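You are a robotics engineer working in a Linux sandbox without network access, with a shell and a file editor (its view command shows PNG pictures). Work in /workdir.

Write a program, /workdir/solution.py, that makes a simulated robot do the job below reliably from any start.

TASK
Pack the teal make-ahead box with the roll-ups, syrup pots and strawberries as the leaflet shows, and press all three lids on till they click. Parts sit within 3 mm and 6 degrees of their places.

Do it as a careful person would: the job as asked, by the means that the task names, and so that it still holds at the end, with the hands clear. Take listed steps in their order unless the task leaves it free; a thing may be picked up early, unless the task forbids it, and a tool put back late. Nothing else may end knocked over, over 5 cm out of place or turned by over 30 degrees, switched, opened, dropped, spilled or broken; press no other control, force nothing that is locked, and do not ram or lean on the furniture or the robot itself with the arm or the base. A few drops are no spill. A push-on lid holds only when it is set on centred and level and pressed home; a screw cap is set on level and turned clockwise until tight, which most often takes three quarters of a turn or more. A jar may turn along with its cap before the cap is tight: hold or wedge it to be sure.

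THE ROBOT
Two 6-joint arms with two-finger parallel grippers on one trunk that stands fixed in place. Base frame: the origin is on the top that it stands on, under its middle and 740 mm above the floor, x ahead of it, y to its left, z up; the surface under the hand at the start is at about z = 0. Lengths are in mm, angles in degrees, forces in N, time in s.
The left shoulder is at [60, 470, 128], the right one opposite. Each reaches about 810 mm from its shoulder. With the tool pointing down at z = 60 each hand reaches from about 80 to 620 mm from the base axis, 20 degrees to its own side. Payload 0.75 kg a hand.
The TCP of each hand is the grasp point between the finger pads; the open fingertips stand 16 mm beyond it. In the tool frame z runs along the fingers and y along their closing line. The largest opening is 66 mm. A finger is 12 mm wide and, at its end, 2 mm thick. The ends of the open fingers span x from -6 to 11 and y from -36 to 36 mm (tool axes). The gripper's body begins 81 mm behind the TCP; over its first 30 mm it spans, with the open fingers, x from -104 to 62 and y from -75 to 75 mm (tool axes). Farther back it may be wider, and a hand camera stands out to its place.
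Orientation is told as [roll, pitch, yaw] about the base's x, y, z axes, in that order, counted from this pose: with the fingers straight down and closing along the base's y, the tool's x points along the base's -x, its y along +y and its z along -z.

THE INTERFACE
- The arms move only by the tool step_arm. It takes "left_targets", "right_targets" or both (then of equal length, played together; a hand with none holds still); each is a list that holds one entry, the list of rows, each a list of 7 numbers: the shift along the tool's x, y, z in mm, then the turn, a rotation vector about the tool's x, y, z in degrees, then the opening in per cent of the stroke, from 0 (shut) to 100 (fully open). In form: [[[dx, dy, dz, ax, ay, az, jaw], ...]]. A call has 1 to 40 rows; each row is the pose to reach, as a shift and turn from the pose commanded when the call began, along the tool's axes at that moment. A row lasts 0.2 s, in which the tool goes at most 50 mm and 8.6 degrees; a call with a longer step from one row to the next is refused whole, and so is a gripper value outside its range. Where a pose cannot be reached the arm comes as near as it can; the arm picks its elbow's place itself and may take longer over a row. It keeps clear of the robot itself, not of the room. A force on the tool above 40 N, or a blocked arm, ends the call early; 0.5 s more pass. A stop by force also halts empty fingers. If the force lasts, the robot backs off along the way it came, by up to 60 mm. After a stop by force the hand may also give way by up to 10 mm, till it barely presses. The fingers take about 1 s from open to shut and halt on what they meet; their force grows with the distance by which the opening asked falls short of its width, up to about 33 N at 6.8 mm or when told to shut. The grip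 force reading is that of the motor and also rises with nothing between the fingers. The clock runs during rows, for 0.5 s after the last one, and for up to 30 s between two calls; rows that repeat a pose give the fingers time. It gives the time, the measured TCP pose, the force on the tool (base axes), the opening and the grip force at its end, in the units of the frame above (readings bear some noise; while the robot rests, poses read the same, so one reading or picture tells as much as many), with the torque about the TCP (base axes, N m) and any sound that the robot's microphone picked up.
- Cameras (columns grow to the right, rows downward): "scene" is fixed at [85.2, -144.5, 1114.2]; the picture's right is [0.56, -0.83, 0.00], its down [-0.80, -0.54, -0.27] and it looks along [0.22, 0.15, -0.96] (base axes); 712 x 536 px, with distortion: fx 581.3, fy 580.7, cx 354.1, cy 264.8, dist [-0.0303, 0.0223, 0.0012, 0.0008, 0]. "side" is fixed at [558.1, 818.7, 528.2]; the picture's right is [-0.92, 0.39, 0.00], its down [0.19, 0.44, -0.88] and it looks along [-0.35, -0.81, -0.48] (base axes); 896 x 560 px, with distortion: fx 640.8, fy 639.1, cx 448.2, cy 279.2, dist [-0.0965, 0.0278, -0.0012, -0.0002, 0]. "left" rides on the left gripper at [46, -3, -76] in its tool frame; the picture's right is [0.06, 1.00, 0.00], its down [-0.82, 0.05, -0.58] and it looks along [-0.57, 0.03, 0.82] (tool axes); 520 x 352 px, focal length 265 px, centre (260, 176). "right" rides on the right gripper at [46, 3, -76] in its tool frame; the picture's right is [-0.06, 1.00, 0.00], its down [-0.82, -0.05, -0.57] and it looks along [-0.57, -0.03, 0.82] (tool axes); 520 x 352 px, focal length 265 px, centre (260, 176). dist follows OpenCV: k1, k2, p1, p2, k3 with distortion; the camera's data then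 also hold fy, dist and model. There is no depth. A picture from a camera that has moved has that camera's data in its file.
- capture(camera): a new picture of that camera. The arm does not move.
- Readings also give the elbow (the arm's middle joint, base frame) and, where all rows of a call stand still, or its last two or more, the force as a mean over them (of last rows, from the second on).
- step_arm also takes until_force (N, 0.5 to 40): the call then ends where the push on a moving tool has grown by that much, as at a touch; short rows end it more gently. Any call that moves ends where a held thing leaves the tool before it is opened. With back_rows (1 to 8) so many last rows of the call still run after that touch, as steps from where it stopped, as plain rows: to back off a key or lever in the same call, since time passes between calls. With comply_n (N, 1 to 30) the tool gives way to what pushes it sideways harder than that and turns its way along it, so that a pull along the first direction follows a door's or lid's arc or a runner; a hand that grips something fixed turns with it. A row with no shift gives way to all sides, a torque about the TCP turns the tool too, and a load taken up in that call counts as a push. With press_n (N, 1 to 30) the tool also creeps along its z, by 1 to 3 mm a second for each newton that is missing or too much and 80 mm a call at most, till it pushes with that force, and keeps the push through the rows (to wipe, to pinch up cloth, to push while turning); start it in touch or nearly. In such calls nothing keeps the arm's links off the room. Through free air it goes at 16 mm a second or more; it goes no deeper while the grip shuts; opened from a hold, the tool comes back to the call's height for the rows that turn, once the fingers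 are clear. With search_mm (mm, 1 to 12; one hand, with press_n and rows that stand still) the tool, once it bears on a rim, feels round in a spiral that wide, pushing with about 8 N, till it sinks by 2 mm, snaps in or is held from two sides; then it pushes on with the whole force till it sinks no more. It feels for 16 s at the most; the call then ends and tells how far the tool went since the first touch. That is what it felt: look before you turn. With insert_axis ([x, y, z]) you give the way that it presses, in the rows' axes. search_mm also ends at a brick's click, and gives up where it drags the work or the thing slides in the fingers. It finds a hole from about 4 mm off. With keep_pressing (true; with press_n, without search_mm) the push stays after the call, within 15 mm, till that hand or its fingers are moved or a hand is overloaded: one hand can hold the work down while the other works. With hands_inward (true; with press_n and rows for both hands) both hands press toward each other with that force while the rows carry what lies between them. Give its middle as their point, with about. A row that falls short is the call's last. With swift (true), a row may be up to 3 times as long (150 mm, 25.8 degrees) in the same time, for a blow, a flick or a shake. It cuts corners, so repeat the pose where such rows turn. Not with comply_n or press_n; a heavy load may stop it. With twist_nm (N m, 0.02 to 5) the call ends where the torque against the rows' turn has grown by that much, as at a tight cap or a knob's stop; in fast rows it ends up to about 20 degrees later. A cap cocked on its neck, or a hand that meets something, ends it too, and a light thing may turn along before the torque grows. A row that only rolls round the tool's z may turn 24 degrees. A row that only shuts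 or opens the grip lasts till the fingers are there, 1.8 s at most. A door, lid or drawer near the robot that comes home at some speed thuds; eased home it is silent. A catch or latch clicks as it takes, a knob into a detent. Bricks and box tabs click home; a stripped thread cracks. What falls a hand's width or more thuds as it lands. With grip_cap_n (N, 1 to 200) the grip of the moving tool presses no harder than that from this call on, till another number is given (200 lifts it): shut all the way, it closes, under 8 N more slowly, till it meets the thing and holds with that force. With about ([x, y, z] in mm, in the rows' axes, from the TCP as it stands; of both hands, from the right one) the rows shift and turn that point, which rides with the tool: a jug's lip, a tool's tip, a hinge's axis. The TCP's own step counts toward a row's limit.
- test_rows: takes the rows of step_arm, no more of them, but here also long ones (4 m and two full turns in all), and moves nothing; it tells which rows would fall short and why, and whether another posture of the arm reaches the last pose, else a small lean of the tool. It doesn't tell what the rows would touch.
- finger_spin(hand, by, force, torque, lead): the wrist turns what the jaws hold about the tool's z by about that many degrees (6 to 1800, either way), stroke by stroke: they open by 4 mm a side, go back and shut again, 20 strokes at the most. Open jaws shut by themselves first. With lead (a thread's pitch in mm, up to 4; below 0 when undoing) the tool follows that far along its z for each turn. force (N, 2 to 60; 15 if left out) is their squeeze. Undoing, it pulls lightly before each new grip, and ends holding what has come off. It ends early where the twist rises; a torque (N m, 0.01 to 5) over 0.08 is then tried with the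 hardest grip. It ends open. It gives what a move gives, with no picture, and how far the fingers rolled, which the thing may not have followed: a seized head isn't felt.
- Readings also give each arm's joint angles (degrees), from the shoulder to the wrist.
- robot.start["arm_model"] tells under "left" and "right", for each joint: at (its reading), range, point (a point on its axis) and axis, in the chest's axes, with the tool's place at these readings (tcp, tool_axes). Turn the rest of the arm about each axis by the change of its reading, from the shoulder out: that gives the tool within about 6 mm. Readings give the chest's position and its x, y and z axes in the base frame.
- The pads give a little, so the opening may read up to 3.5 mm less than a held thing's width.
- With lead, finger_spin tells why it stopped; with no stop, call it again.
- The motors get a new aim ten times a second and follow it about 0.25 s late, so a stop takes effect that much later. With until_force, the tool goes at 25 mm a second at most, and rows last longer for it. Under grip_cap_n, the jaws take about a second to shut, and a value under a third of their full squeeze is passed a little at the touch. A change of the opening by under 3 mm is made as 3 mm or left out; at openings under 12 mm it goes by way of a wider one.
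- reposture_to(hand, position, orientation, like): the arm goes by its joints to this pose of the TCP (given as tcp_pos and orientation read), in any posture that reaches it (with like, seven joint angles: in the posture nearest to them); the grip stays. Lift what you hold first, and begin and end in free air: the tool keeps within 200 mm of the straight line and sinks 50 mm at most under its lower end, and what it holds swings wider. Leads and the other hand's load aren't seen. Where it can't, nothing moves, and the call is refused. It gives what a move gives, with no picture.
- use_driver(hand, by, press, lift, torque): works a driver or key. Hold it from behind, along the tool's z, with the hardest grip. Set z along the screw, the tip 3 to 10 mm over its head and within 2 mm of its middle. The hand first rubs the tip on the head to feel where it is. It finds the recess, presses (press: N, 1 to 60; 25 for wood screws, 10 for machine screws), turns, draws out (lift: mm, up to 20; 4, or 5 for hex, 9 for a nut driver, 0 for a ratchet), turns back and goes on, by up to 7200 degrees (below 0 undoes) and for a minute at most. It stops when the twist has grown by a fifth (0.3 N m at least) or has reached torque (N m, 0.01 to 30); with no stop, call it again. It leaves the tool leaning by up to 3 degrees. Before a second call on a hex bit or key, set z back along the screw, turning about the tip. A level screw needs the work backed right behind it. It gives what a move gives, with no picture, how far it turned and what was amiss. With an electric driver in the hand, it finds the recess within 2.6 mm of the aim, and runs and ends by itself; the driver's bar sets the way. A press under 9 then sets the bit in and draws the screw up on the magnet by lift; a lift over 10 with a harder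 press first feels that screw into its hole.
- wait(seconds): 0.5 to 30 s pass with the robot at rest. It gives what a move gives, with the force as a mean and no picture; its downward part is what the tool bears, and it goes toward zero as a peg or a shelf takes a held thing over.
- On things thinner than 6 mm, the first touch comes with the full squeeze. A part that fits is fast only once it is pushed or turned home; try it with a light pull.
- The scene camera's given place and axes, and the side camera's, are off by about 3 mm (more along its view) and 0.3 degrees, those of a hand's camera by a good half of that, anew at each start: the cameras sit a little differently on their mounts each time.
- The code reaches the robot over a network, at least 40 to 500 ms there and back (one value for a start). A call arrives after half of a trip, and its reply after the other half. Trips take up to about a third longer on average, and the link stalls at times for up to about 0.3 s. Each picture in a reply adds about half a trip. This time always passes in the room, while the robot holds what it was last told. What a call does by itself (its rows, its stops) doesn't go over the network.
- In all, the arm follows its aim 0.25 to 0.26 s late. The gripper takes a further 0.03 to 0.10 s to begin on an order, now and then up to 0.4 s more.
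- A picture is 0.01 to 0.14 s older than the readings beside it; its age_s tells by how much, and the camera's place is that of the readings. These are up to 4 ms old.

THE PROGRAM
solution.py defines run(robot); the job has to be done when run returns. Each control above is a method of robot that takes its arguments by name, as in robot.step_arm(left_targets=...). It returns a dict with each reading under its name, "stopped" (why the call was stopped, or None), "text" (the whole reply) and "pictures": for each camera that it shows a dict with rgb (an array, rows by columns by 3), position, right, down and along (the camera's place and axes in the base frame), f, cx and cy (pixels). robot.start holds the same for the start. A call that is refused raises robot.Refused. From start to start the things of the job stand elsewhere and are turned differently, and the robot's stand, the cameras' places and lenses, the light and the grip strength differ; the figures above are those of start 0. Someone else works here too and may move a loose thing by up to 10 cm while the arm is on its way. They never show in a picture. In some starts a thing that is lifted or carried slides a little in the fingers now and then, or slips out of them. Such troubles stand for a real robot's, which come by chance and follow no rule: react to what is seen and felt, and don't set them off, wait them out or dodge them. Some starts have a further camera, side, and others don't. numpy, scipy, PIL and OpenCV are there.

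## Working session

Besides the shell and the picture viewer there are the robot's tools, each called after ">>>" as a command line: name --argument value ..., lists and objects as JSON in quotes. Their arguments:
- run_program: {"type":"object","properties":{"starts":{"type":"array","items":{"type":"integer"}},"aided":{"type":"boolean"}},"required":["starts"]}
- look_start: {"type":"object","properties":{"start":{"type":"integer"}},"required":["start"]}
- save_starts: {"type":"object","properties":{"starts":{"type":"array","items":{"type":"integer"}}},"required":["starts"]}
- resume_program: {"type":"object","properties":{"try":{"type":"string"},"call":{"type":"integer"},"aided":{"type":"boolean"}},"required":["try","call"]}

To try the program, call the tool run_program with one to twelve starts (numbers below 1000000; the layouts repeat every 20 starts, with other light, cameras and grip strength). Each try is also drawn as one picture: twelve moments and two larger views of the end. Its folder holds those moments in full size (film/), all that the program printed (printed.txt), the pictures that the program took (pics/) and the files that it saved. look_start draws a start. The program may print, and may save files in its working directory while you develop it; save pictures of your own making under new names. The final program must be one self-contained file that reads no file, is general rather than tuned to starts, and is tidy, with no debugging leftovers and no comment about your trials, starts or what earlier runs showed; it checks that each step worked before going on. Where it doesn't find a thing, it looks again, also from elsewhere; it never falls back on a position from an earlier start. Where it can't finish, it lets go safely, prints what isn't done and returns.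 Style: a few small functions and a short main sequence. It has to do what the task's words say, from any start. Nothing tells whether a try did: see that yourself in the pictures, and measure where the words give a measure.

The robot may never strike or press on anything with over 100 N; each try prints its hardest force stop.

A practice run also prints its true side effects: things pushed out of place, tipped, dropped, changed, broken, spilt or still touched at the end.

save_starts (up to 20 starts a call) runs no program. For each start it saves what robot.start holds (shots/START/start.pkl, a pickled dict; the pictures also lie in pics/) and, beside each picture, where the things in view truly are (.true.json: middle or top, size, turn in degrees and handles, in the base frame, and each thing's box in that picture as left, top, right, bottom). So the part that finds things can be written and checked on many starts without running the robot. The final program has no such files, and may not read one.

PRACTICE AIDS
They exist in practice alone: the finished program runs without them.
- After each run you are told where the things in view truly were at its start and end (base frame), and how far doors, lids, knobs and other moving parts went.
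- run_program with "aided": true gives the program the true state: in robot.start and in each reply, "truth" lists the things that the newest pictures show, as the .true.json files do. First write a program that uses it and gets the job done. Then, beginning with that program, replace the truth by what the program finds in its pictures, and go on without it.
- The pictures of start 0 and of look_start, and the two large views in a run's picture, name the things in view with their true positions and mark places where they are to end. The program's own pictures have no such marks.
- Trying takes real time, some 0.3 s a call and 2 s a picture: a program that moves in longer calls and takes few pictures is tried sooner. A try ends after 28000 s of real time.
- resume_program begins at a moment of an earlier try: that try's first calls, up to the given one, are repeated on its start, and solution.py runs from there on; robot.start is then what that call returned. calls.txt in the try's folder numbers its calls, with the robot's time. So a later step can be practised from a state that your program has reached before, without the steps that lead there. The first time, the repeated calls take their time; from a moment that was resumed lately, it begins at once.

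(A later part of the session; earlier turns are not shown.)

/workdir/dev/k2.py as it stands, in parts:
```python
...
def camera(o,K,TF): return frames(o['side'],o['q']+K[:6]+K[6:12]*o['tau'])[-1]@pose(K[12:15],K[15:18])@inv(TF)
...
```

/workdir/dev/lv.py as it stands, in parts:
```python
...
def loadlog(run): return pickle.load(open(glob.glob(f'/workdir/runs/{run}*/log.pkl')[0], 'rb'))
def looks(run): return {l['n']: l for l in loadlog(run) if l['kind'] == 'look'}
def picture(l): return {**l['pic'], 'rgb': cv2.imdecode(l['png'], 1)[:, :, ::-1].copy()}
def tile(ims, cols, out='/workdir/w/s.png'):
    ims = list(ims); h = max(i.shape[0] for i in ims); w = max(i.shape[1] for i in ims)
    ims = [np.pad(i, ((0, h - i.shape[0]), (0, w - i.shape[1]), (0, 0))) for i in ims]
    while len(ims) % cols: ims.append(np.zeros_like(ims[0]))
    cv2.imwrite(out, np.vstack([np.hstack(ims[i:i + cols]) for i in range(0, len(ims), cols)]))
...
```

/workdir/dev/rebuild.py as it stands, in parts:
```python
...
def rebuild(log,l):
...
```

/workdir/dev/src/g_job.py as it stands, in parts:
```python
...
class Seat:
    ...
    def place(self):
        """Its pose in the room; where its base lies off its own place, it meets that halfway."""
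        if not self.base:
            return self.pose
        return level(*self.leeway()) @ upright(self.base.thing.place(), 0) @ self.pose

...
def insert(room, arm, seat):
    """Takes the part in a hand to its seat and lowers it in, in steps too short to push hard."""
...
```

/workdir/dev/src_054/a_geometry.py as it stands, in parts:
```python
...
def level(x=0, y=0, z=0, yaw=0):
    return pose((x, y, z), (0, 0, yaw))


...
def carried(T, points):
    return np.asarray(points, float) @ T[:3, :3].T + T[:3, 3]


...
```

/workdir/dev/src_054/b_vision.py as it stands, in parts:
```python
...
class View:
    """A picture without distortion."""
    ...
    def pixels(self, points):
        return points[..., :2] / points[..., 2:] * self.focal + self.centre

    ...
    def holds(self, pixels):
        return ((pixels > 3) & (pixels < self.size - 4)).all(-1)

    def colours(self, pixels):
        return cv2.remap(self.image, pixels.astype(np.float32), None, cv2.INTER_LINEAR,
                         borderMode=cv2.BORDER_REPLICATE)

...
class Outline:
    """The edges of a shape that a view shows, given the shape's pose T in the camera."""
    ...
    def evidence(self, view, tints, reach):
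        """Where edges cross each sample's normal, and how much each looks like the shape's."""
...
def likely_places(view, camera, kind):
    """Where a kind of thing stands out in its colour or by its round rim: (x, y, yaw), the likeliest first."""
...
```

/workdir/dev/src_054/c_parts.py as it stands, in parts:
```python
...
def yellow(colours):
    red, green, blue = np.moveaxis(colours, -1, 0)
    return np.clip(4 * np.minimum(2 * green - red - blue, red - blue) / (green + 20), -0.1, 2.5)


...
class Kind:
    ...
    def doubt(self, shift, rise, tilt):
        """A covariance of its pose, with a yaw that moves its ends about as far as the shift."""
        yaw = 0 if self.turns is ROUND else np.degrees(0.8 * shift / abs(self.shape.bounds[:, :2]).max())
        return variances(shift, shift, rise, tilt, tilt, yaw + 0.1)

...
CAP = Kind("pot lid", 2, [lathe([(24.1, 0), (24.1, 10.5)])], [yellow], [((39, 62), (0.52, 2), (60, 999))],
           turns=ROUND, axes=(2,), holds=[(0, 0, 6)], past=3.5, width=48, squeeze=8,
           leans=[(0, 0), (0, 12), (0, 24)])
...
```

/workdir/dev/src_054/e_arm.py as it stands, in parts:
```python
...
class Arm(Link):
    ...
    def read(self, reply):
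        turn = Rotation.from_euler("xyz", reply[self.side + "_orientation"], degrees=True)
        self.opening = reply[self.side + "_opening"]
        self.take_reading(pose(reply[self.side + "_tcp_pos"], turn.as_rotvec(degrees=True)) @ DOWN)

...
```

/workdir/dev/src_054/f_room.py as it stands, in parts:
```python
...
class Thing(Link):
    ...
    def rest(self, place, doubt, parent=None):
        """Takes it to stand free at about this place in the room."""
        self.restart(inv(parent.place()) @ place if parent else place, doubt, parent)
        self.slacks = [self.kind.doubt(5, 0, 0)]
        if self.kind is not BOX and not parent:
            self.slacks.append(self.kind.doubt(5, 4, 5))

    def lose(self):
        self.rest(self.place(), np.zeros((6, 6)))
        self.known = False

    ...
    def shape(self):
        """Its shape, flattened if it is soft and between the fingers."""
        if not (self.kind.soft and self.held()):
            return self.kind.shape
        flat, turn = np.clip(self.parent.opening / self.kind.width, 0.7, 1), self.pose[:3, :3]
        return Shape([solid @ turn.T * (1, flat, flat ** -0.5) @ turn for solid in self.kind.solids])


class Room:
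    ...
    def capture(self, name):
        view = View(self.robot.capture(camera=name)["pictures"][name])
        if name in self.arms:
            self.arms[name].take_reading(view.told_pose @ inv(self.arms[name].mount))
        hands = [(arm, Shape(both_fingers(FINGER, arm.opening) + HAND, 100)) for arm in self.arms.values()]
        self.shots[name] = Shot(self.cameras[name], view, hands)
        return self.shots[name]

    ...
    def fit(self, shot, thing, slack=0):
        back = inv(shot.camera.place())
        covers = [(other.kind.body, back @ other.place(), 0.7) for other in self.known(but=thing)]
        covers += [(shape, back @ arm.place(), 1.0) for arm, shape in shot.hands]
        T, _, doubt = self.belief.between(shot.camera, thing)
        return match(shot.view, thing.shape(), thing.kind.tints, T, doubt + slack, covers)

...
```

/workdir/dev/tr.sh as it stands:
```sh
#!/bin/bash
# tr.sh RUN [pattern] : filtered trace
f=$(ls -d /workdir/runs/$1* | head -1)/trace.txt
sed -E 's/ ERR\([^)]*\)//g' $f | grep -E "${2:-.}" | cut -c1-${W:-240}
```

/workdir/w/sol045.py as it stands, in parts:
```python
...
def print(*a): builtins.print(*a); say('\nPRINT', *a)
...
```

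```bash
cd /workdir; grep -v '^  #' runs/054_start147/trace.txt | cut -c1-260 | head -80
```

```text
LOOK 1 #7 scene 17.0s: SOUGHT tray (378.3 -213.3 0.0 | 90.3 tilt 0.0); SOUGHT tray (363.8 397.1 0.0 | 91.5 tilt 0.0); SOUGHT box (315.1 89.3 0.0 | -13.3 tilt 0.0); SOUGHT box lid (424.8 -211.8 4.3 | 90.4 tilt 0.0); SOUGHT rack (408.0 484.1 4.3 | 91.1 tilt 0.0)
LOOK 2 #9 left 0s: CAL <True 0.96/0.91/4 0.96/0.91/2 0.96/0.91/4>
LOOK 3 #11 left 0s: CAL <True 0.97/0.92/4 0.97/0.92/0 0.97/0.92/4>
LOOK 4 #13 left 0s: CAL <True 0.94/0.88/1 0.94/0.89/0 0.94/0.88/1>
LOOK 5 #15 left 0s: CAL <True 0.64/0.70/0 0.65/0.70/0 0.64/0.70/0>
LOOK 6 #17 left 0.4s: rack d[ 2.3  7.9  0.   0.  -0.   0.7] ERR(0.2 3.9 0.3|0.8); roll-up d[ 1.9  4.7  0.6  0.  -0.   0.6] ERR(3.4 4.1 -1.4|0.5); roll-up d[ 2.1  4.7  0.7  0.  -0.   0.8] ERR(3.0 3.4 -1.3|0.8); roll-up d[ 3.   5.   0.8  0.  -0.   0.4]; roll-up 
LOOK 7 #20 right 0s: CAL <True 0.71/0.67/2 0.78/0.66/3 0.71/0.67/2>
LOOK 8 #22 right 0s: CAL <True 0.76/0.71/3 0.82/0.72/1 0.76/0.71/3>
LOOK 9 #24 right 0s: CAL <True 0.83/0.74/2 0.91/0.79/2 0.83/0.74/2>
LOOK 10 #26 right 0s: CAL <True 0.77/0.65/1 0.86/0.68/1 0.77/0.65/1>
LOOK 11 #28 right 0.6s: box d[-2.4  0.5 -0.1  0.1  0.1 -0.5]; box lid d[-7.6 10.  -0.  -0.   0.   0.8] ERR(-0.5 -4.2 -0.2|1.3); roll-up NO <0.32/0.35/0>; pot lid d[-10.8  -5.8   0.   -0.    0.   -0. ]; long divider d[ 1.5  9.5  0.  -0.  -0.  -0.3] ERR(0.4 4.2 
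LOOK 12 #34 left 0.4s: box lid d[ 1.5 -1.2 -0.1  0.  -0.  -0.3] ERR(0.0 -3.1 -0.3|0.9); long divider ERR(0.4 4.2 0.4|-0.0); SOUGHT pot lid MISSING
LOOK 13 #36 left 0.3s: SOUGHT pot lid MISSING
LOOK 14 #38 right 0.6s: long divider ERR(0.0 4.2 0.4|-0.1); syrup pot ?? <0.47/0.41/0>; syrup pot NO <0.29/0.30/0>; SOUGHT pot lid MISSING
LOOK 15 #40 left 0.4s: long divider ERR(-0.1 4.0 0.4|-0.1); SOUGHT pot lid MISSING
LOOK 16 #42 right 0.5s: long divider ERR(-1.7 3.6 0.3|-0.1); syrup pot ?? <0.38/0.34/0>; SOUGHT pot lid MISSING
LOOK 17 #44 right 0.3s: long divider ERR(-2.1 3.6 0.4|-0.2); SOUGHT pot lid MISSING
LOOK 18 #46 left 0.3s: SOUGHT pot lid MISSING
LOOK 19 #48 right 0.3s: box lid ERR(-2.7 -3.1 -0.7|-0.1); long divider ?? <0.38/0.42/0>; SOUGHT pot lid MISSING
LOOK 20 #50 left 0.2s: long divider ERR(-2.3 3.2 0.4|-0.2); SOUGHT pot lid MISSING
LOOK 21 #52 right 0.7s: pot lid ERR(-3.7 -2.4 0.6|0.0); long divider ERR(-2.5 3.0 0.4|-0.3); syrup pot ?? <0.48/0.45/0>; syrup pot NO <0.10/0.26/0>; SOUGHT pot lid MISSING
LOOK 22 #54 left 0.5s: pot lid ERR(-3.8 -2.4 0.6|0.0); long divider ERR(-2.7 3.1 0.4|-0.2); SOUGHT pot lid MISSING
LOOK 23 #56 right 0.3s: box lid ERR(-3.2 -3.1 -0.7|-0.1); pot lid ERR(-3.8 -2.6 0.6|0.0); SOUGHT pot lid MISSING
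LOOK 24 #58 left 0.4s: SOUGHT pot lid MISSING
LOOK 25 #60 left 0.2s: SOUGHT pot lid (110.5 -171.4 0.0 | 0.0 tilt 0.0)
LOOK 26 #63 right 0.3s: SOUGHT pot lid MISSING
LOOK 27 #65 right 0.4s: rack NO <0.29/0.29/0>; roll-up ?? <0.42/0.44/0>; roll-up ?? <0.35/0.37/0>; syrup pot ?? <0.48/0.42/0>; SOUGHT pot lid MISSING
LOOK 28 #67 right 0.2s: pot lid ERR(-4.2 -2.6 0.6|0.0); SOUGHT pot lid MISSING
LOOK 29 #69 left 0.3s: SOUGHT pot lid MISSING
LOOK 30 #71 right 0.1s: pot lid ERR(-4.3 -2.7 0.5|0.0); SOUGHT pot lid MISSING
LOOK 31 #73 left 0.3s: SOUGHT pot lid MISSING
PRINT Stopped: the pot lid is nowhere to be seen

PRINT Not done: box, long divider, short divider, rack, roll-up, roll-up, roll-up, roll-up, syrup pot, syrup pot, pot lid, pot lid, strawberry, strawberry, box lid
```

```bash
cd /workdir; grep -n 'PRINT\|^-- fill' runs/054_start149/trace.txt | head -50; cat dev/lv.py | head -40; cat dev/seg.sh
```

```text
38:-- fill box
79:-- fill long divider
126:-- fill short divider
528:PRINT Setback: the fingers do not get round the short divider
566:PRINT Setback: the short divider goes in beside its slot
620:PRINT Setback: the short divider does not go in
657:PRINT Setback: the short divider does not go in
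664:PRINT Stopped: the short divider could not be put in place
668:PRINT Setback: the left hand falls short
671:PRINT Not done: short divider, rack, roll-up, roll-up, roll-up, roll-up, syrup pot, syrup pot, pot lid, pot lid, strawberry, strawberry, box lid
"""lv.py RUN n,n,n cols scale [raw] [crop=x,y,w,h]  : overlays of logged looks (turned upright)"""
import sys, pickle, glob
import numpy as np, cv2
np.set_printoptions(precision=2, suppress=True, linewidth=220)
for f in sorted(glob.glob('/workdir/dev/src/*.py')): exec(compile(open(f).read(), f, 'exec'))
KIND = {k.name: k for k in list(globals().values()) if isinstance(k, Kind)}
def loadlog(run): return pickle.load(open(glob.glob(f'/workdir/runs/{run}*/log.pkl')[0], 'rb'))
def looks(run): return {l['n']: l for l in loadlog(run) if l['kind'] == 'look'}
def picture(l): return {**l['pic'], 'rgb': cv2.imdecode(l['png'], 1)[:, :, ::-1].copy()}
def tile(ims, cols, out='/workdir/w/s.png'):
    ims = list(ims); h = max(i.shape[0] for i in ims); w = max(i.shape[1] for i in ims)
    ims = [np.pad(i, ((0, h - i.shape[0]), (0, w - i.shape[1]), (0, 0))) for i in ims]
    while len(ims) % cols: ims.append(np.zeros_like(ims[0]))
    cv2.imwrite(out, np.vstack([np.hstack(ims[i:i + cols]) for i in range(0, len(ims), cols)]))
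def coversof(l):
    back = inv(l['cam']); c = [(KIND[n].shape, back @ T, .7) for n, T, *_ in l['things']]
    return c + [(Shape(both_fingers(FINGER, a[1]) + HAND, 3), back @ a[0], 1.) for a in l['arms'].values()]
def overlay(l, scale=1.5, raw=False, gamma=.8, crop=None):
    v = View(picture(l)); src = picture(l)['rgb'] if l['name'] != 'scene' else v.image
    im = cv2.resize((255 * np.clip(src / 255, 0, 1) ** gamma).astype(np.uint8)[:, :, ::-1], None, fx=scale, fy=scale, interpolation=cv2.INTER_CUBIC)
    if not raw:
        cov = coversof(l); oks = [t[3] for t in l['things']] + ['f', 'f']
        for k, (sh, T, _) in enumerate(cov):
            o = Outline(v, sh, T, cov[:k] + cov[k + 1:]); col = {True: (0, 255, 0), False: (0, 0, 255), None: (255, 128, 0), 'f': (255, 0, 255)}[oks[k] if oks[k] in (None, 'f') else bool(oks[k])]
            for p in o.pixels: cv2.circle(im, tuple(np.round(((p + .5) * scale - .5) * 4).astype(int)), 3, col, -1, shift=2)
    if l['name'] != 'scene': im = im[::-1, ::-1].copy()
    if crop: x, y, w, h = (int(c * scale) for c in crop); im = im[y:y + h, x:x + w].copy()
    cv2.putText(im, f"{l['n']} {l['name']}", (5, 20), 0, .7, (0, 255, 255), 2)
    return im
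if __name__ == '__main__':
    L = looks(sys.argv[1]); ns = [n for part in sys.argv[2].split(',') for n in range(int(part.split('-')[0]), int(part.split('-')[-1]) + 1)]
    crop = [list(map(int, a[5:].split(','))) for a in sys.argv if a.startswith('crop=')]; g = [float(a[2:]) for a in sys.argv if a.startswith('g=')]
    tile([overlay(L[n], float(sys.argv[4]), 'raw' in sys.argv, g[0] if g else .8, crop[0] if crop else None) for n in ns if n in L], int(sys.argv[3]))
#!/bin/bash
# seg.sh RUN from to : trace lines between two calls, without the things out of focus
W=2000 /workdir/dev/tr.sh $1 | awk -v a=$2 -v b=$3 '{if(match($0,/#[0-9]+/)) n=substr($0,RSTART+1,RLENGTH-1)+0} n>=a&&n<=b' | python3 -c "
import sys,re
for l in sys.stdin:
    l=l.rstrip()
    if l.startswith('LOOK'):
        h,t=l.split('s:',1); l=h.rsplit(' ',1)[0]+':'+';'.join(p for p in t.split(';') if ('<' in p and ((' NO ' not in p and ' ?? ' not in p) or p.count('/')>2 or p is t.split(';')[-1])) or 'SOUGHT' in p or ' d[' in p)
    l=re.sub(r\"\{'until_force': 15\}|; the commanded.*|\s+$\",'',l); print(re.sub(r' +',' ',l)[:${W:-220}])"
```

```bash
cd /workdir; grep '^LOOK 1 \|^LOOK 11 ' runs/054_start147/trace.txt; python3 dev/lv.py 054_start147 1,11,25,26 2 1.3 raw
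```

```text
LOOK 1 #7 scene 17.0s: SOUGHT tray (378.3 -213.3 0.0 | 90.3 tilt 0.0); SOUGHT tray (363.8 397.1 0.0 | 91.5 tilt 0.0); SOUGHT box (315.1 89.3 0.0 | -13.3 tilt 0.0); SOUGHT box lid (424.8 -211.8 4.3 | 90.4 tilt 0.0); SOUGHT rack (408.0 484.1 4.3 | 91.1 tilt 0.0); SOUGHT roll-up (484.2 330.5 20.1 | 91.0 tilt 0.0); SOUGHT roll-up (427.8 328.4 20.1 | 91.0 tilt 0.0); SOUGHT roll-up (371.6 325.8 20.1 | 91.2 tilt 0.0); SOUGHT roll-up (315.8 324.5 20.1 | 91.2 tilt 0.0); SOUGHT pot lid (286.0 -320.2 4.3 | 0.0 tilt 0.0); SOUGHT pot lid MISSING; SOUGHT strawberry (253.1 358.8 5.8 | -76.6 tilt 0.0); SOUGHT strawberry (253.8 282.4 5.8 | -77.3 tilt 0.0); SOUGHT long divider (292.9 -157.3 4.3 | 90.3 tilt 0.0); SOUGHT short divider (253.0 -122.5 4.3 | 90.5 tilt 0.0); SOUGHT syrup pot (270.8 440.8 4.3 | -0.0 tilt 0.0); SOUGHT syrup pot (265.4 523.9 4.3 | -0.0 tilt 0.0)
LOOK 11 #28 right 0.6s: box d[-2.4  0.5 -0.1  0.1  0.1 -0.5]; box lid d[-7.6 10.  -0.  -0.   0.   0.8] ERR(-0.5 -4.2 -0.2|1.3); roll-up NO <0.32/0.35/0>; pot lid d[-10.8  -5.8   0.   -0.    0.   -0. ]; long divider d[ 1.5  9.5  0.  -0.  -0.  -0.3] ERR(0.4 4.2 0.3|0.0); short divider d[-3.1 10.3 -0.  -0.  -0.  -1. ]; syrup pot NO <0.35/0.37/0>
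```

View /workdir/w/s.png

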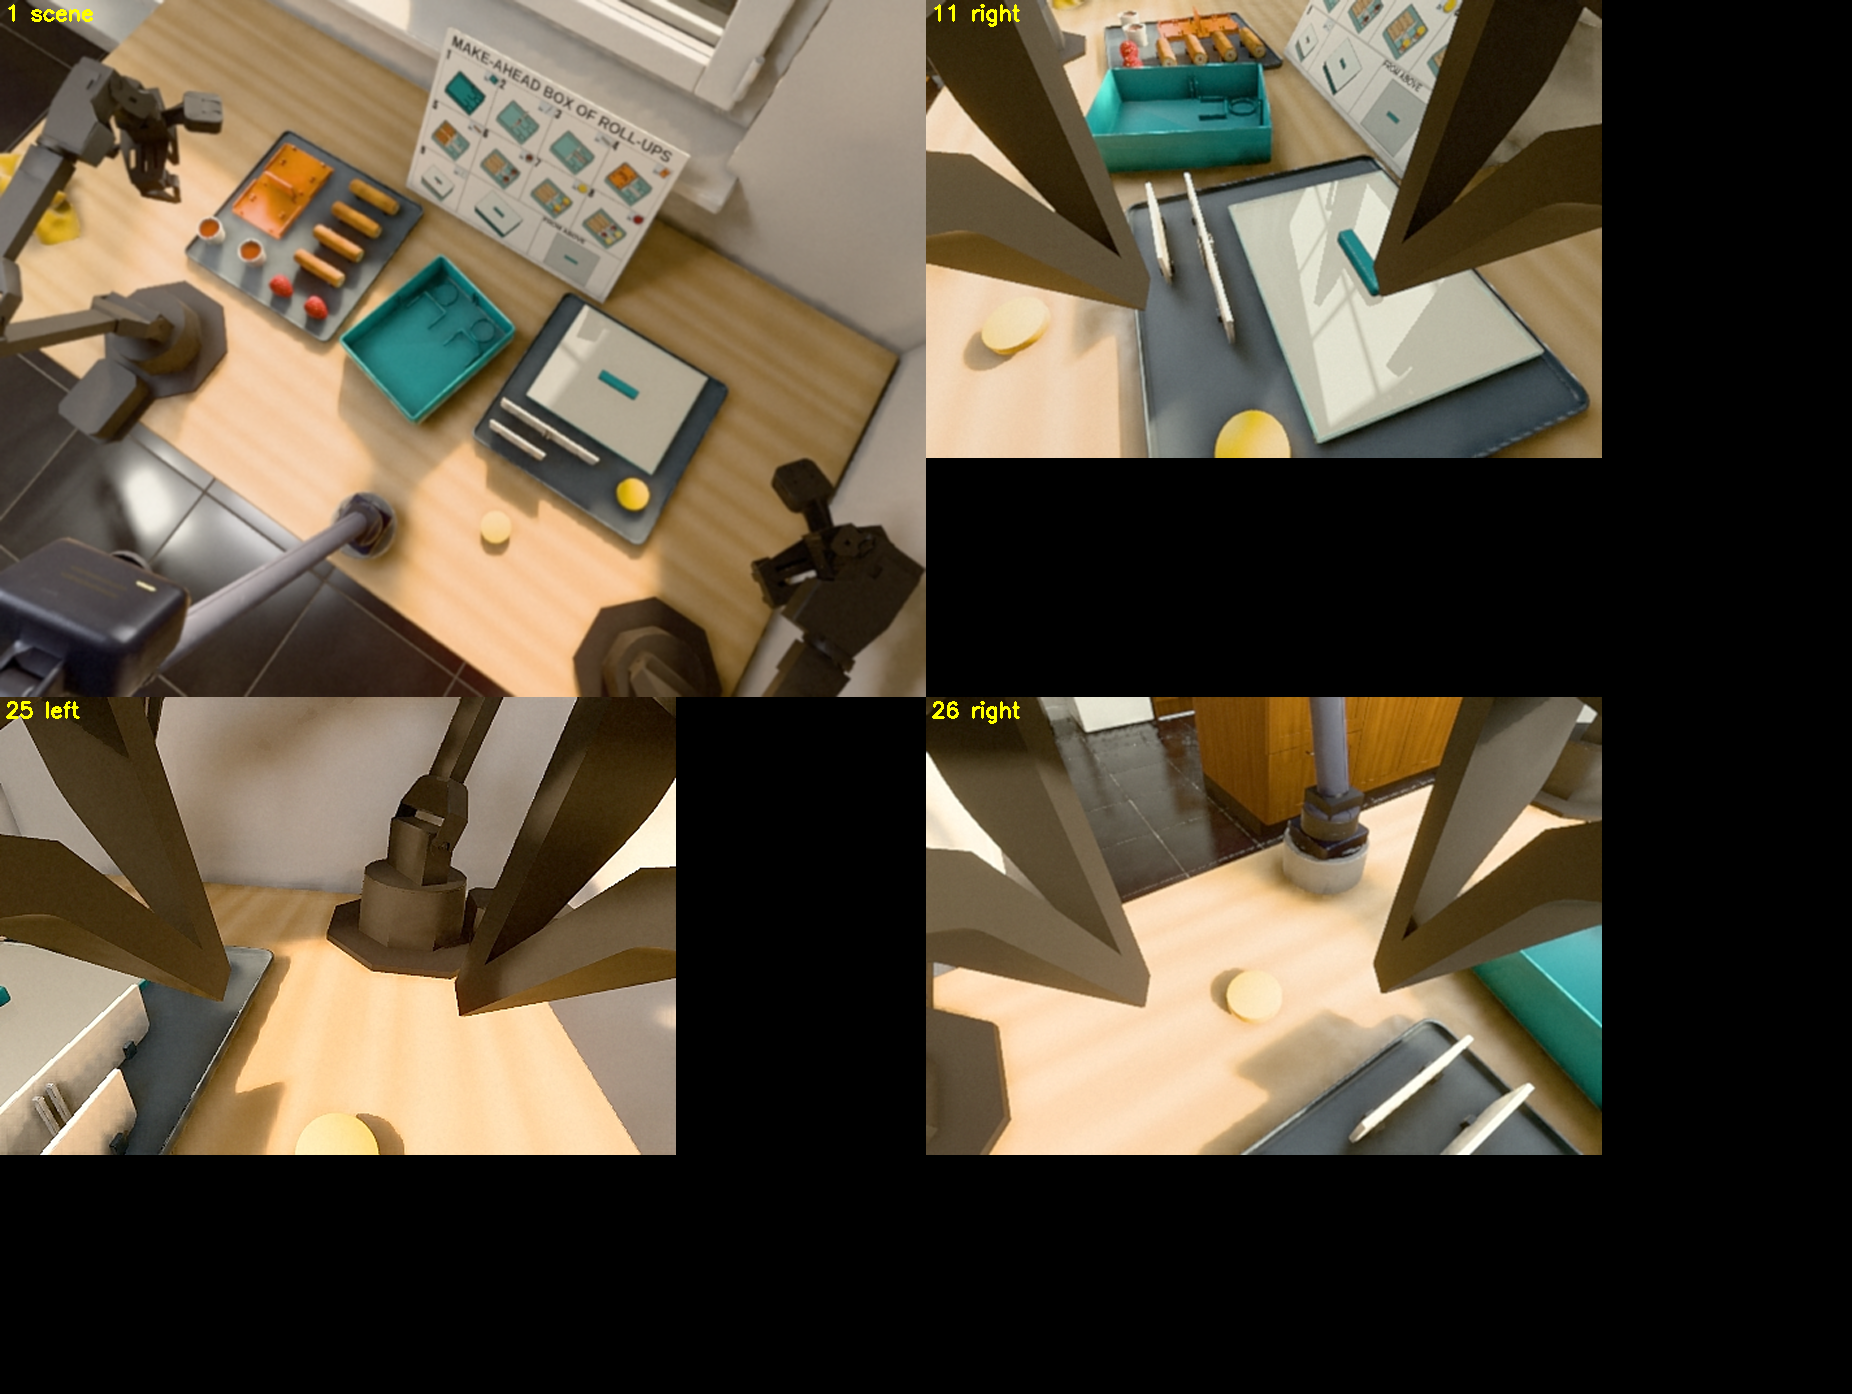

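```bash
cd /workdir; cat dev/why.py; cat dev/rebuild.py; cat > w/c1.py <<'E'
import sys; sys.path.insert(0,'/workdir/dev')
from lv import *
L=looks('054_start147')
for n in (1,11,14,21,25,26,27):
    l=L[n]; v=View(picture(l)); cam=l['cam']
    for P in ([113,-170,10.5],[113+40,-170,0],[113,-210,0],[276,-324,14.8]):
        p=v.pixels(carried(inv(cam),np.array([P],float)))
        if v.holds(p)[0]:
            c=v.colours(p[None])[0,0]; b=(c*v.balance).astype(np.float32); print(n,P,c.round(),b.round(),cv2.cvtColor(b[None,None],cv2.COLOR_RGB2HSV)[0,0].round(2),'tint',yellow(c).round(2), v.balance)
    print([np.round(p) for p in likely_places(v,cam,CAP)][:5])
E
python3 w/c1.py
```

```text
"""why.py RUN kind looks: candidates and fits for a kind in logged looks"""
exec(open('/workdir/dev/rebuild.py').read())
log=loadlog(args[0]); L={l['n']:l for l in log if l['kind']=='look'}; kind=KIND[args[1]]; ims=[]
for n in map(int,args[2].split(',')):
    l=L[n]; room=rebuild(log,l); shot=room.capture(l['name']); cam=shot.camera.place()
    for t in room.things:
        if t.kind is kind: t.lose(); thing=t
    P=likely_places(shot.view,cam,kind)
    for u in truths(l,kind):
        d=[norm(np.array(p[:2])-u['centre'][:2]) for p in P]; k=int(np.argmin(d)) if d else -1
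        s=f"look {n} true {u['centre']} rank {k}/{len(P)} d {d[k] if d else 0:.0f}"
        for name,g in (('cand',room.standing(kind,*P[k])),('true',room.standing(kind,*u['centre'][:2],u['yaw']))):
            thing.rest(g,kind.doubt(5,.4,.2)); f=room.fit(shot,thing)
            s+=f" | {name} "+('-' if f is None else '%.2f/%.2f len %.0f at %s'%(f.share,f.score,f.length,(cam@f.pose)[:3,3].round(0)))
            if f and name=='cand':
                v=shot.view; o=Outline(v,kind.shape,f.pose); c=v.pixels(carried(f.pose,kind.shape.bounds.mean(0))); r=max(25,abs(o.pixels-c).max()*1.4); z=150/r
                M=np.array([[z,0,150-z*c[0]],[0,z,150-z*c[1]]]); im=cv2.warpAffine(np.clip(v.image,0,255).astype(np.uint8)[:,:,::-1],M,(300,300),flags=cv2.INTER_CUBIC); ims.append(im.copy())
                off,st=o.evidence(v,kind.tints,7); tot=(st*np.exp(-.5*(off/np.hypot(.6,o.play)[:,None])**2)).sum(1); cc=np.minimum(tot/np.where(o.outer,.6,.45),1)
                for p,q in zip(o.pixels,cc): cv2.circle(im,tuple(np.round((M@[*p,1])*4).astype(int)),6,(0,int(255*q),int(255*(1-q))),-1,shift=2)
                ims.append(im)
        print(s)
tile(ims,4)
import sys; _b=sys.argv[1:]; sys.argv=['x']; exec(open('/workdir/dev/scene.py').read().split("if __name__=='__main__'")[0]); args=_b
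def rebuild(log,l):
    fake=Fake(log); room=Room(fake); room.belief.doubt*=0.002
    for s,arm in room.arms.items():
        P,o,ang,err,mount=l['arms'][s]; arm.errors=err; arm.opening=o; arm.take_reading(joint_frames(s,ang)[-1]); room.cameras[s].pose=mount
    if l['name']=='scene': room.cameras['scene'].pose=l['cam']
    for n,T,side,ok in l['things']:
        t=next(t for t in room.things if t.kind.name==n and not t.known)
        t.rest(T,t.kind.doubt(1,.5,.3),room.arms[side] if side else None); t.known=True; t.ok=ok
    fake.capture=lambda camera: {'pictures':{camera:picture(l)}}
    return room
def runs(pats):
    seen=set()
    for pat in pats:
        for f in sorted(glob.glob(f'/workdir/runs/{pat}*/log.pkl')):
            run=f.split('/')[-2]; st=run.split('start')[1]
            if st not in seen: seen.add(st); yield run
def truths(l,kind): return [u for u in l['truth'] or [] if NAMES.get(u['name']) is kind]
1 [113, -170, 10.5] [245. 197. 121.] [285. 229. 145.] [ 35.94   0.49 285.01] tint 0.5 [1.16 1.16 1.2 ]
1 [153, -170, 0] [241. 181. 125.] [280. 211. 150.] [ 28.02   0.46 280.03] tint -0.08 [1.16 1.16 1.2 ]
1 [113, -210, 0] [244. 190. 142.] [284. 222. 171.] [ 26.97   0.4  284.  ] tint -0.1 [1.16 1.16 1.2 ]
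1 [276, -324, 14.8] [232. 175.  22.] [269. 204.  27.] [ 43.73   0.9  269.4 ] tint 1.96 [1.16 1.16 1.2 ]
[array([ 285., -320.,    0.])]
11 [113, -170, 10.5] [237. 213. 168.] [307. 267. 221.] [ 32.13   0.28 307.44] tint 0.37 [1.3  1.26 1.32]
11 [153, -170, 0] [229. 192. 152.] [298. 242. 201.] [ 25.3    0.33 297.66] tint 0.06 [1.3  1.26 1.32]
11 [113, -210, 0] [235. 201. 163.] [305. 252. 215.] [ 24.59   0.3  305.37] tint 0.06 [1.3  1.26 1.32]
11 [276, -324, 14.8] [228. 186.  89.] [297. 234. 117.] [ 38.99   0.61 296.57] tint 1.07 [1.3  1.26 1.32]
[array([ 272., -325.,    0.]), array([355., -45.,   0.]), array([478., 290.,   0.]), array([385., -42.,   0.]), array([422., 298.,   0.])]
14 [113, -170, 10.5] [250. 226. 177.] [275. 234. 182.] [ 33.68   0.34 275.5 ] tint 0.4 [1.1  1.04 1.02]
14 [153, -170, 0] [242. 201. 157.] [266. 209. 160.] [ 27.31   0.4  266.24] tint 0.07 [1.1  1.04 1.02]
14 [113, -210, 0] [250. 213. 174.] [275. 221. 178.] [ 26.75   0.35 275.25] tint 0.06 [1.1  1.04 1.02]
[array([352., -40.,   0.])]
21 [113, -170, 10.5] [255. 231. 183.] [315. 280. 245.] [ 30.24   0.22 314.64] tint 0.37 [1.24 1.22 1.34]
21 [153, -170, 0] [223. 185. 139.] [275. 224. 186.] [ 25.82   0.32 274.85] tint 0.15 [1.24 1.22 1.34]
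21 [113, -210, 0] [254. 215. 172.] [314. 261. 231.] [ 21.66   0.26 313.88] tint 0.04 [1.24 1.22 1.34]
21 [276, -324, 14.8] [252. 213. 135.] [311. 259. 181.] [ 35.93   0.42 311.07] tint 0.67 [1.24 1.22 1.34]
[array([ 272., -328.,    0.]), array([345., -48.,   0.]), array([242., -15.,   0.]), array([202.,   0.,   0.])]
25 [113, -210, 0] [254. 206. 145.] [353. 276. 174.] [ 34.01   0.51 353.44] tint 0.25 [1.39 1.34 1.2 ]
25 [276, -324, 14.8] [58. 37.  9.] [81. 49. 11.] [32.54  0.86 81.37] tint 0.42 [1.39 1.34 1.2 ]
[array([ 108., -170.,    0.])]
26 [113, -170, 10.5] [254. 227. 179.] [472. 398. 309.] [ 32.64   0.34 471.91] tint 0.37 [1.86 1.75 1.73]
26 [153, -170, 0] [221. 181. 129.] [412. 317. 224.] [ 29.67   0.46 412.13] tint 0.23 [1.86 1.75 1.73]
26 [113, -210, 0] [251. 211. 167.] [467. 369. 290.] [ 26.79   0.38 467.03] tint 0.06 [1.86 1.75 1.73]
[array([215.,  -8.,   0.]), array([275., -20.,   0.])]
[array([315., 302.,   0.]), array([412., 355.,   0.]), array([385., 285.,   0.])]
```

```bash
cd /workdir; cat > w/c2.py <<'E'
import sys; sys.argv=['x']
exec(open('/workdir/dev/rebuild.py').read())
log=loadlog('054_start147'); L={l['n']:l for l in log if l['kind']=='look'}; kind=CAP; ims=[]
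for n in (1,11,14,21,26):
    l=L[n]; room=rebuild(log,l); shot=room.capture(l['name']); cam=shot.camera.place()
    thing=[t for t in room.things if t.kind is kind][-1]; thing.lose()
    g=level(113+10*(n==1),-170,0); thing.rest(g,kind.doubt(5,.4,.2)); f=room.fit(shot,thing)
    print(n,'%.2f/%.2f len %.0f at %s'%(f.share,f.score,f.length,(cam@f.pose)[:3,3].round(0)))
    v=shot.view; o=Outline(v,kind.shape,f.pose); c=v.pixels(carried(f.pose,kind.shape.bounds.mean(0))); r=max(25,abs(o.pixels-c).max()*1.4); z=150/r
    M=np.array([[z,0,150-z*c[0]],[0,z,150-z*c[1]]]); im=cv2.warpAffine(np.clip(v.image,0,255).astype(np.uint8)[:,:,::-1],M,(300,300),flags=cv2.INTER_CUBIC); ims.append(im.copy())
    off,st=o.evidence(v,kind.tints,7); tot=(st*np.exp(-.5*(off/np.hypot(.6,o.play)[:,None])**2)).sum(1); cc=np.minimum(tot/np.where(o.outer,.6,.45),1)
    for p,q in zip(o.pixels,cc): cv2.circle(im,tuple(np.round((M@[*p,1])*4).astype(int)),8,(0,int(255*q),int(255*(1-q))),-1,shift=2)
    ims.append(im)
tile(ims,4)
E
python3 w/c2.py; ls runs/*/log.pkl | wc -l; ls runs/*/log.pkl | cut -d/ -f2 | cut -d_ -f1 | uniq -c | tr '\n' ' '; df -h /workdir | tail -1
```

```text
1 0.67/0.67 len 107 at [ 123. -169.   -0.]
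11 0.65/0.66 len 130 at [ 113. -172.   -0.]
14 0.52/0.54 len 171 at [ 112. -171.    0.]
21 0.45/0.47 len 104 at [ 109. -170.    0.]
26 0.41/0.42 len 157 at [ 109. -171.    0.]
220
      1 003       1 004       1 005       1 006       1 008       1 009       1 010       1 015       1 016       1 017       1 018       4 019       4 020       4 021       2 022       4 023       4 024       8 025       8 026       8 027      10 028      10 029      10 030      10 031      10 032      10 037       3 038      12 039       1 040       1 041       4 042      12 043      12 044      12 045      10 047      12 049      12 050      12 054 /dev/vda        252G   32G   50G  39% /
```

View /workdir/w/s.png

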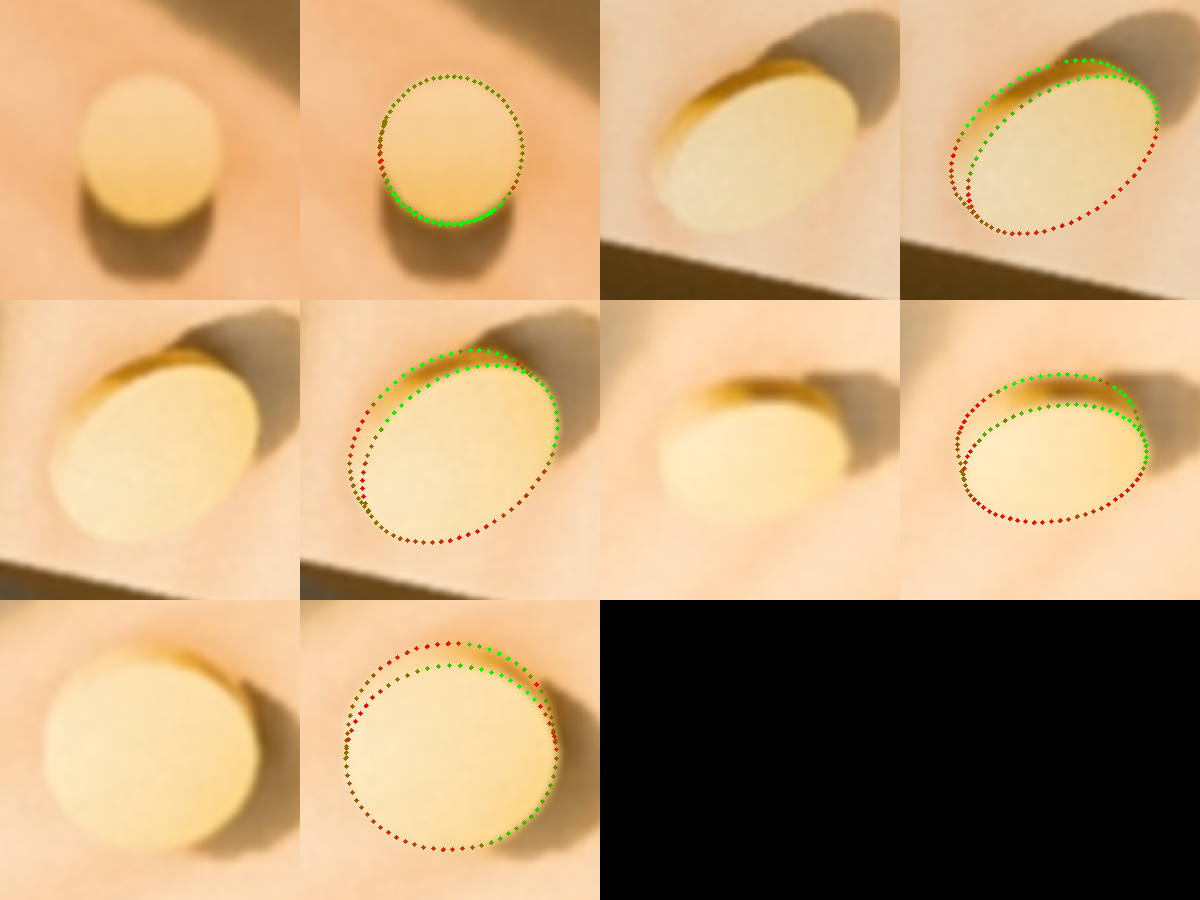

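```bash
cd /workdir; ls dev; for f in dev/*.py; do head -1 $f | grep '^"""' | cut -c1-150 | sed "s|^|$f |"; done; cat dev/scene.py
```

```text
b1.py
bcrop.py
berry.py
berrytrue.py
bias.py
breach.py
bshow.py
bst.py
bstat.py
btilt.py
byaw.py
c1.py
c2.py
cal55.py
caldata.py
calfit.py
calrep.py
calres.py
cap.py
case.py
cases.py
checks.py
creep.py
creep2.py
creep3.py
dbg.py
drift.py
e1.py
e2.py
e3.py
e4.py
e5.py
e6.py
ed.py
elb.py
elb2.py
elb3.py
elb4.py
er.py
ex1.py
ex2.py
ex3.py
ex4.py
ex_creep.py
ex_off.py
ex_roll.py
ex_roll2.py
exlib.py
exp_berry.py
exp_drop.py
exp_rel.py
exp_rel2.py
exp_t.py
f1.py
final.py
fit.py
graze.py
h2.py
h3.py
h4.py
h5.py
heap.py
heldno.py
heldroll.py
heldtrue.py
hints.py
hopg.py
inbox.py
inbox2.py
inner.py
ins.py
jl.py
k1.py
k2.py
k3.py
k4.py
kin_test.py
lag.py
lag2.py
lag3.py
leaf.py
leaf2.py
leaf3.py
leaf4.py
leaf5.py
lv.py
minx.py
mk.sh
mnt.py
mnt2.py
mnt3.py
mnt4.py
mountdiff.py
multi.py
multi2.py
old
ortho.py
ortho2.py
ortho3.py
ov.py
p1.py
p125.py
p2.py
p3.py
p4.py
plot.py
potdbg.py
potpic.py
pots.py
pots2.py
pots3.py
pots4.py
q1.py
q2.py
q3.py
q4.py
q5.py
q6.py
r1.py
r2.py
r3.py
r4.py
reachmap.py
rebuild.py
recall.py
relbias.py
release.py
relg.py
relsum.py
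replay.py
rev.py
rolldata.py
rollgrip.py
rolltint.py
rolltrue.py
rollx.py
rolly.py
s1.py
s2.py
s3.py
scene.py
score.py
seen.py
seg.sh
settle.py
settle2.py
sheet.py
slide2.py
slide3.py
slides.py
src
src_043
src_044
src_047
src_049
src_050
src_054
stats.py
story.py
sum.py
surv.py
surv2.py
survey.py
t1.py
t10.py
t11.py
t12.py
t13.py
t14.py
t15.py
t2.py
t3.py
t4.py
t5.py
t6.py
t7.py
t8.py
t9.py
tint2.py
tint3.py
tints.py
tool.py
tp.py
tr.sh
tray.py
tray2.py
v0.py
why.py
wig.py
x1.py
x2.py
dev/berry.py """true berry poses in the box round each release"""
dev/berrytrue.py """berrytrue.py RUN from to : true berries in the box frame at each look"""
dev/cases.py """cases.py RUNGLOB... : collects (look, thing) pairs whose believed pose is true -> w/cases.pkl"""
dev/checks.py """sequences of believed misses at each check of a loose part"""
dev/creep.py """creep.py RUNPREFIX: how far the tool moves while the jaw opens, by what came before"""
dev/drift.py """drift.py RUNPREFIX..: true x (box frame) of fixed parts, in the stages of the job"""
dev/final.py """final.py RUNPREFIX...: true and believed misses of the loose parts in the box's frame, just before the box lid is fetched"""
dev/fit.py """shape fitting on new-style logs"""
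dev/h3.py """h3.py RUNS: dividers in the first scene picture, the rest known as logged"""
dev/h4.py """interior colour of true and false divider sightings"""
dev/h5.py """crest colour of divider sightings in the first scene picture"""
dev/heldno.py """heldno.py RUNPREFIX...: inspections in which neither camera saw the held part"""
dev/heldtrue.py """heldtrue.py RUN kindname fromlook tolook: true pose of the held thing in the believed tool frame"""
dev/inbox.py """replays searches for strawberries in the box; prints height errors after the search and before the grasp"""
dev/inbox2.py """scores of floor and heap guesses at the true place of things sought in the box"""
dev/inner.py """residual shifts of the box's inner features, from logged looks"""
dev/jl.py """jl.py RUN side from to : aimed and read joints"""
dev/lag.py """lag.py RUN side : pure dead reckoning with a fitted start offset against the readings"""
dev/lv.py """lv.py RUN n,n,n cols scale [raw] [crop=x,y,w,h]  : overlays of logged looks (turned upright)"""
dev/pots.py """pots.py build PREFIX.. | test exec.. : search for a pot"""
dev/pots2.py """pots2.py build PREFIX.. | test KIND part: recall and false finds in searching views"""
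dev/recall.py """recall.py build | test : hand-camera search of things taken out of the belief"""
dev/relbias.py """believed minus true places relative to the box, late in each run"""
dev/release.py """believed and true places in the box at the last held look and the first free looks"""
dev/replay.py """replay.py RUN [maxcall]: runs the current source against a logged try (commands are ignored)."""
dev/rollgrip.py """rollgrip.py RUNPREFIX...: opening / grip force along each roll-up carry"""
dev/rollx.py """rollx.py RUNS: roll's miss along the tool's x: believed at release, believed at the check, and true"""
dev/s2.py """collect box fits of a logged run for batch calibration"""
dev/scene.py """scene.py RUNPREFIX... : offline search in the first scene picture"""
dev/score.py """score.py RUNPREFIX: end errors of the parts in the box's frame, from the last truth of an aided run"""
dev/seen.py """seen.py build PREFIX.. | test [exec..] : share/score of present and displaced things"""
dev/slides.py """slides.py RUNPREFIX: true pose of held things in the believed tool, per hold"""
dev/stats.py """stats.py RUNPREFIX...: signed end errors in the box's frame"""
dev/story.py """story.py RUNPREFIX kind: per seat, the checks (believed rel | true) and the shifts"""
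dev/sum.py """sum.py RUNPREFIX: short account of each try"""
dev/surv.py """surv.py RUNPREFIX...: replays the survey's hand pictures through the current source"""
dev/tool.py """development helpers"""
dev/tp.py """tp.py RUN kindname n,n-m : believed and true pose of the nearest thing of a kind"""
dev/why.py """why.py RUN kind looks: candidates and fits for a kind in logged looks"""
dev/wig.py """wig.py RUNPREFIX...: the moves of every insertion that needed a wiggle"""
"""scene.py RUNPREFIX... : offline search in the first scene picture"""
import sys; a=sys.argv[1:]; sys.argv=['x']; exec(open('/workdir/dev/lv.py').read().split("if __name__")[0])
NAMES = {'make-ahead box': BOX, 'long divider': LONG, 'short divider': SHORT, 'roll-up rack': RACK, 'french toast roll-up': ROLL,
         'syrup pot': POT, 'syrup pot lid': CAP, 'garnish strawberry': BERRY, 'make-ahead box lid': LID}
def unpack(r): return {**r,'pictures':{n:{**p,'rgb':cv2.imdecode(p['rgb'],1)[:,:,::-1].copy()} for n,p in r['pictures'].items()}}
class Fake:
    def __init__(s,log): s.start=unpack(log[0]['r']); s.cap=next(l['r'] for l in log if l['kind']=='capture' and l['camera']=='scene')
    def capture(s,camera): return unpack(s.cap)
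def scene_room(run):
    log=loadlog(run); fake=Fake(log); room=Room(fake)
    l=next(l for l in log if l['kind']=='look')
    for s,arm in room.arms.items(): arm.take_reading(l['arms'][s][0])
    return room,fake
def report(room,truth):
    out=[]
    for t in room.things:
        if t.kind is TRAY:
            if not t.known: out.append('tray MISSING')
            continue
        if not t.known: out.append(t.kind.name+' MISSING'); continue
        c=[u for u in truth if NAMES.get(u['name']) is t.kind]
        if not c: out.append(t.kind.name+' notruth'); continue
        u=min(c,key=lambda u:norm(u['centre'][:2]-t.place()[:2,3])); e=norm(u['centre'][:2]-t.place()[:2,3])
        y=0 if t.kind.turns is ROUND else wrap(heading(t.place())-u['yaw'],360/len(t.kind.turns))
        if e>13 or abs(y)>15: out.append('%s off %.0f %.0f'%(t.kind.name,e,y))
    return out
if __name__=='__main__':
    seen=set()
    for pat in a:
        for f in sorted(glob.glob(f'/workdir/runs/{pat}*/log.pkl')):
            run=f.split('/')[-2]; st=run.split('start')[1]
            if st in seen: continue
            seen.add(st); room,fake=scene_room(run); room.look('scene',*room.things)
            tr=fake.cap.get('truth'); tr=tr['things'] if isinstance(tr,dict) else tr
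            print(run,report(room,tr or []),flush=True)
```

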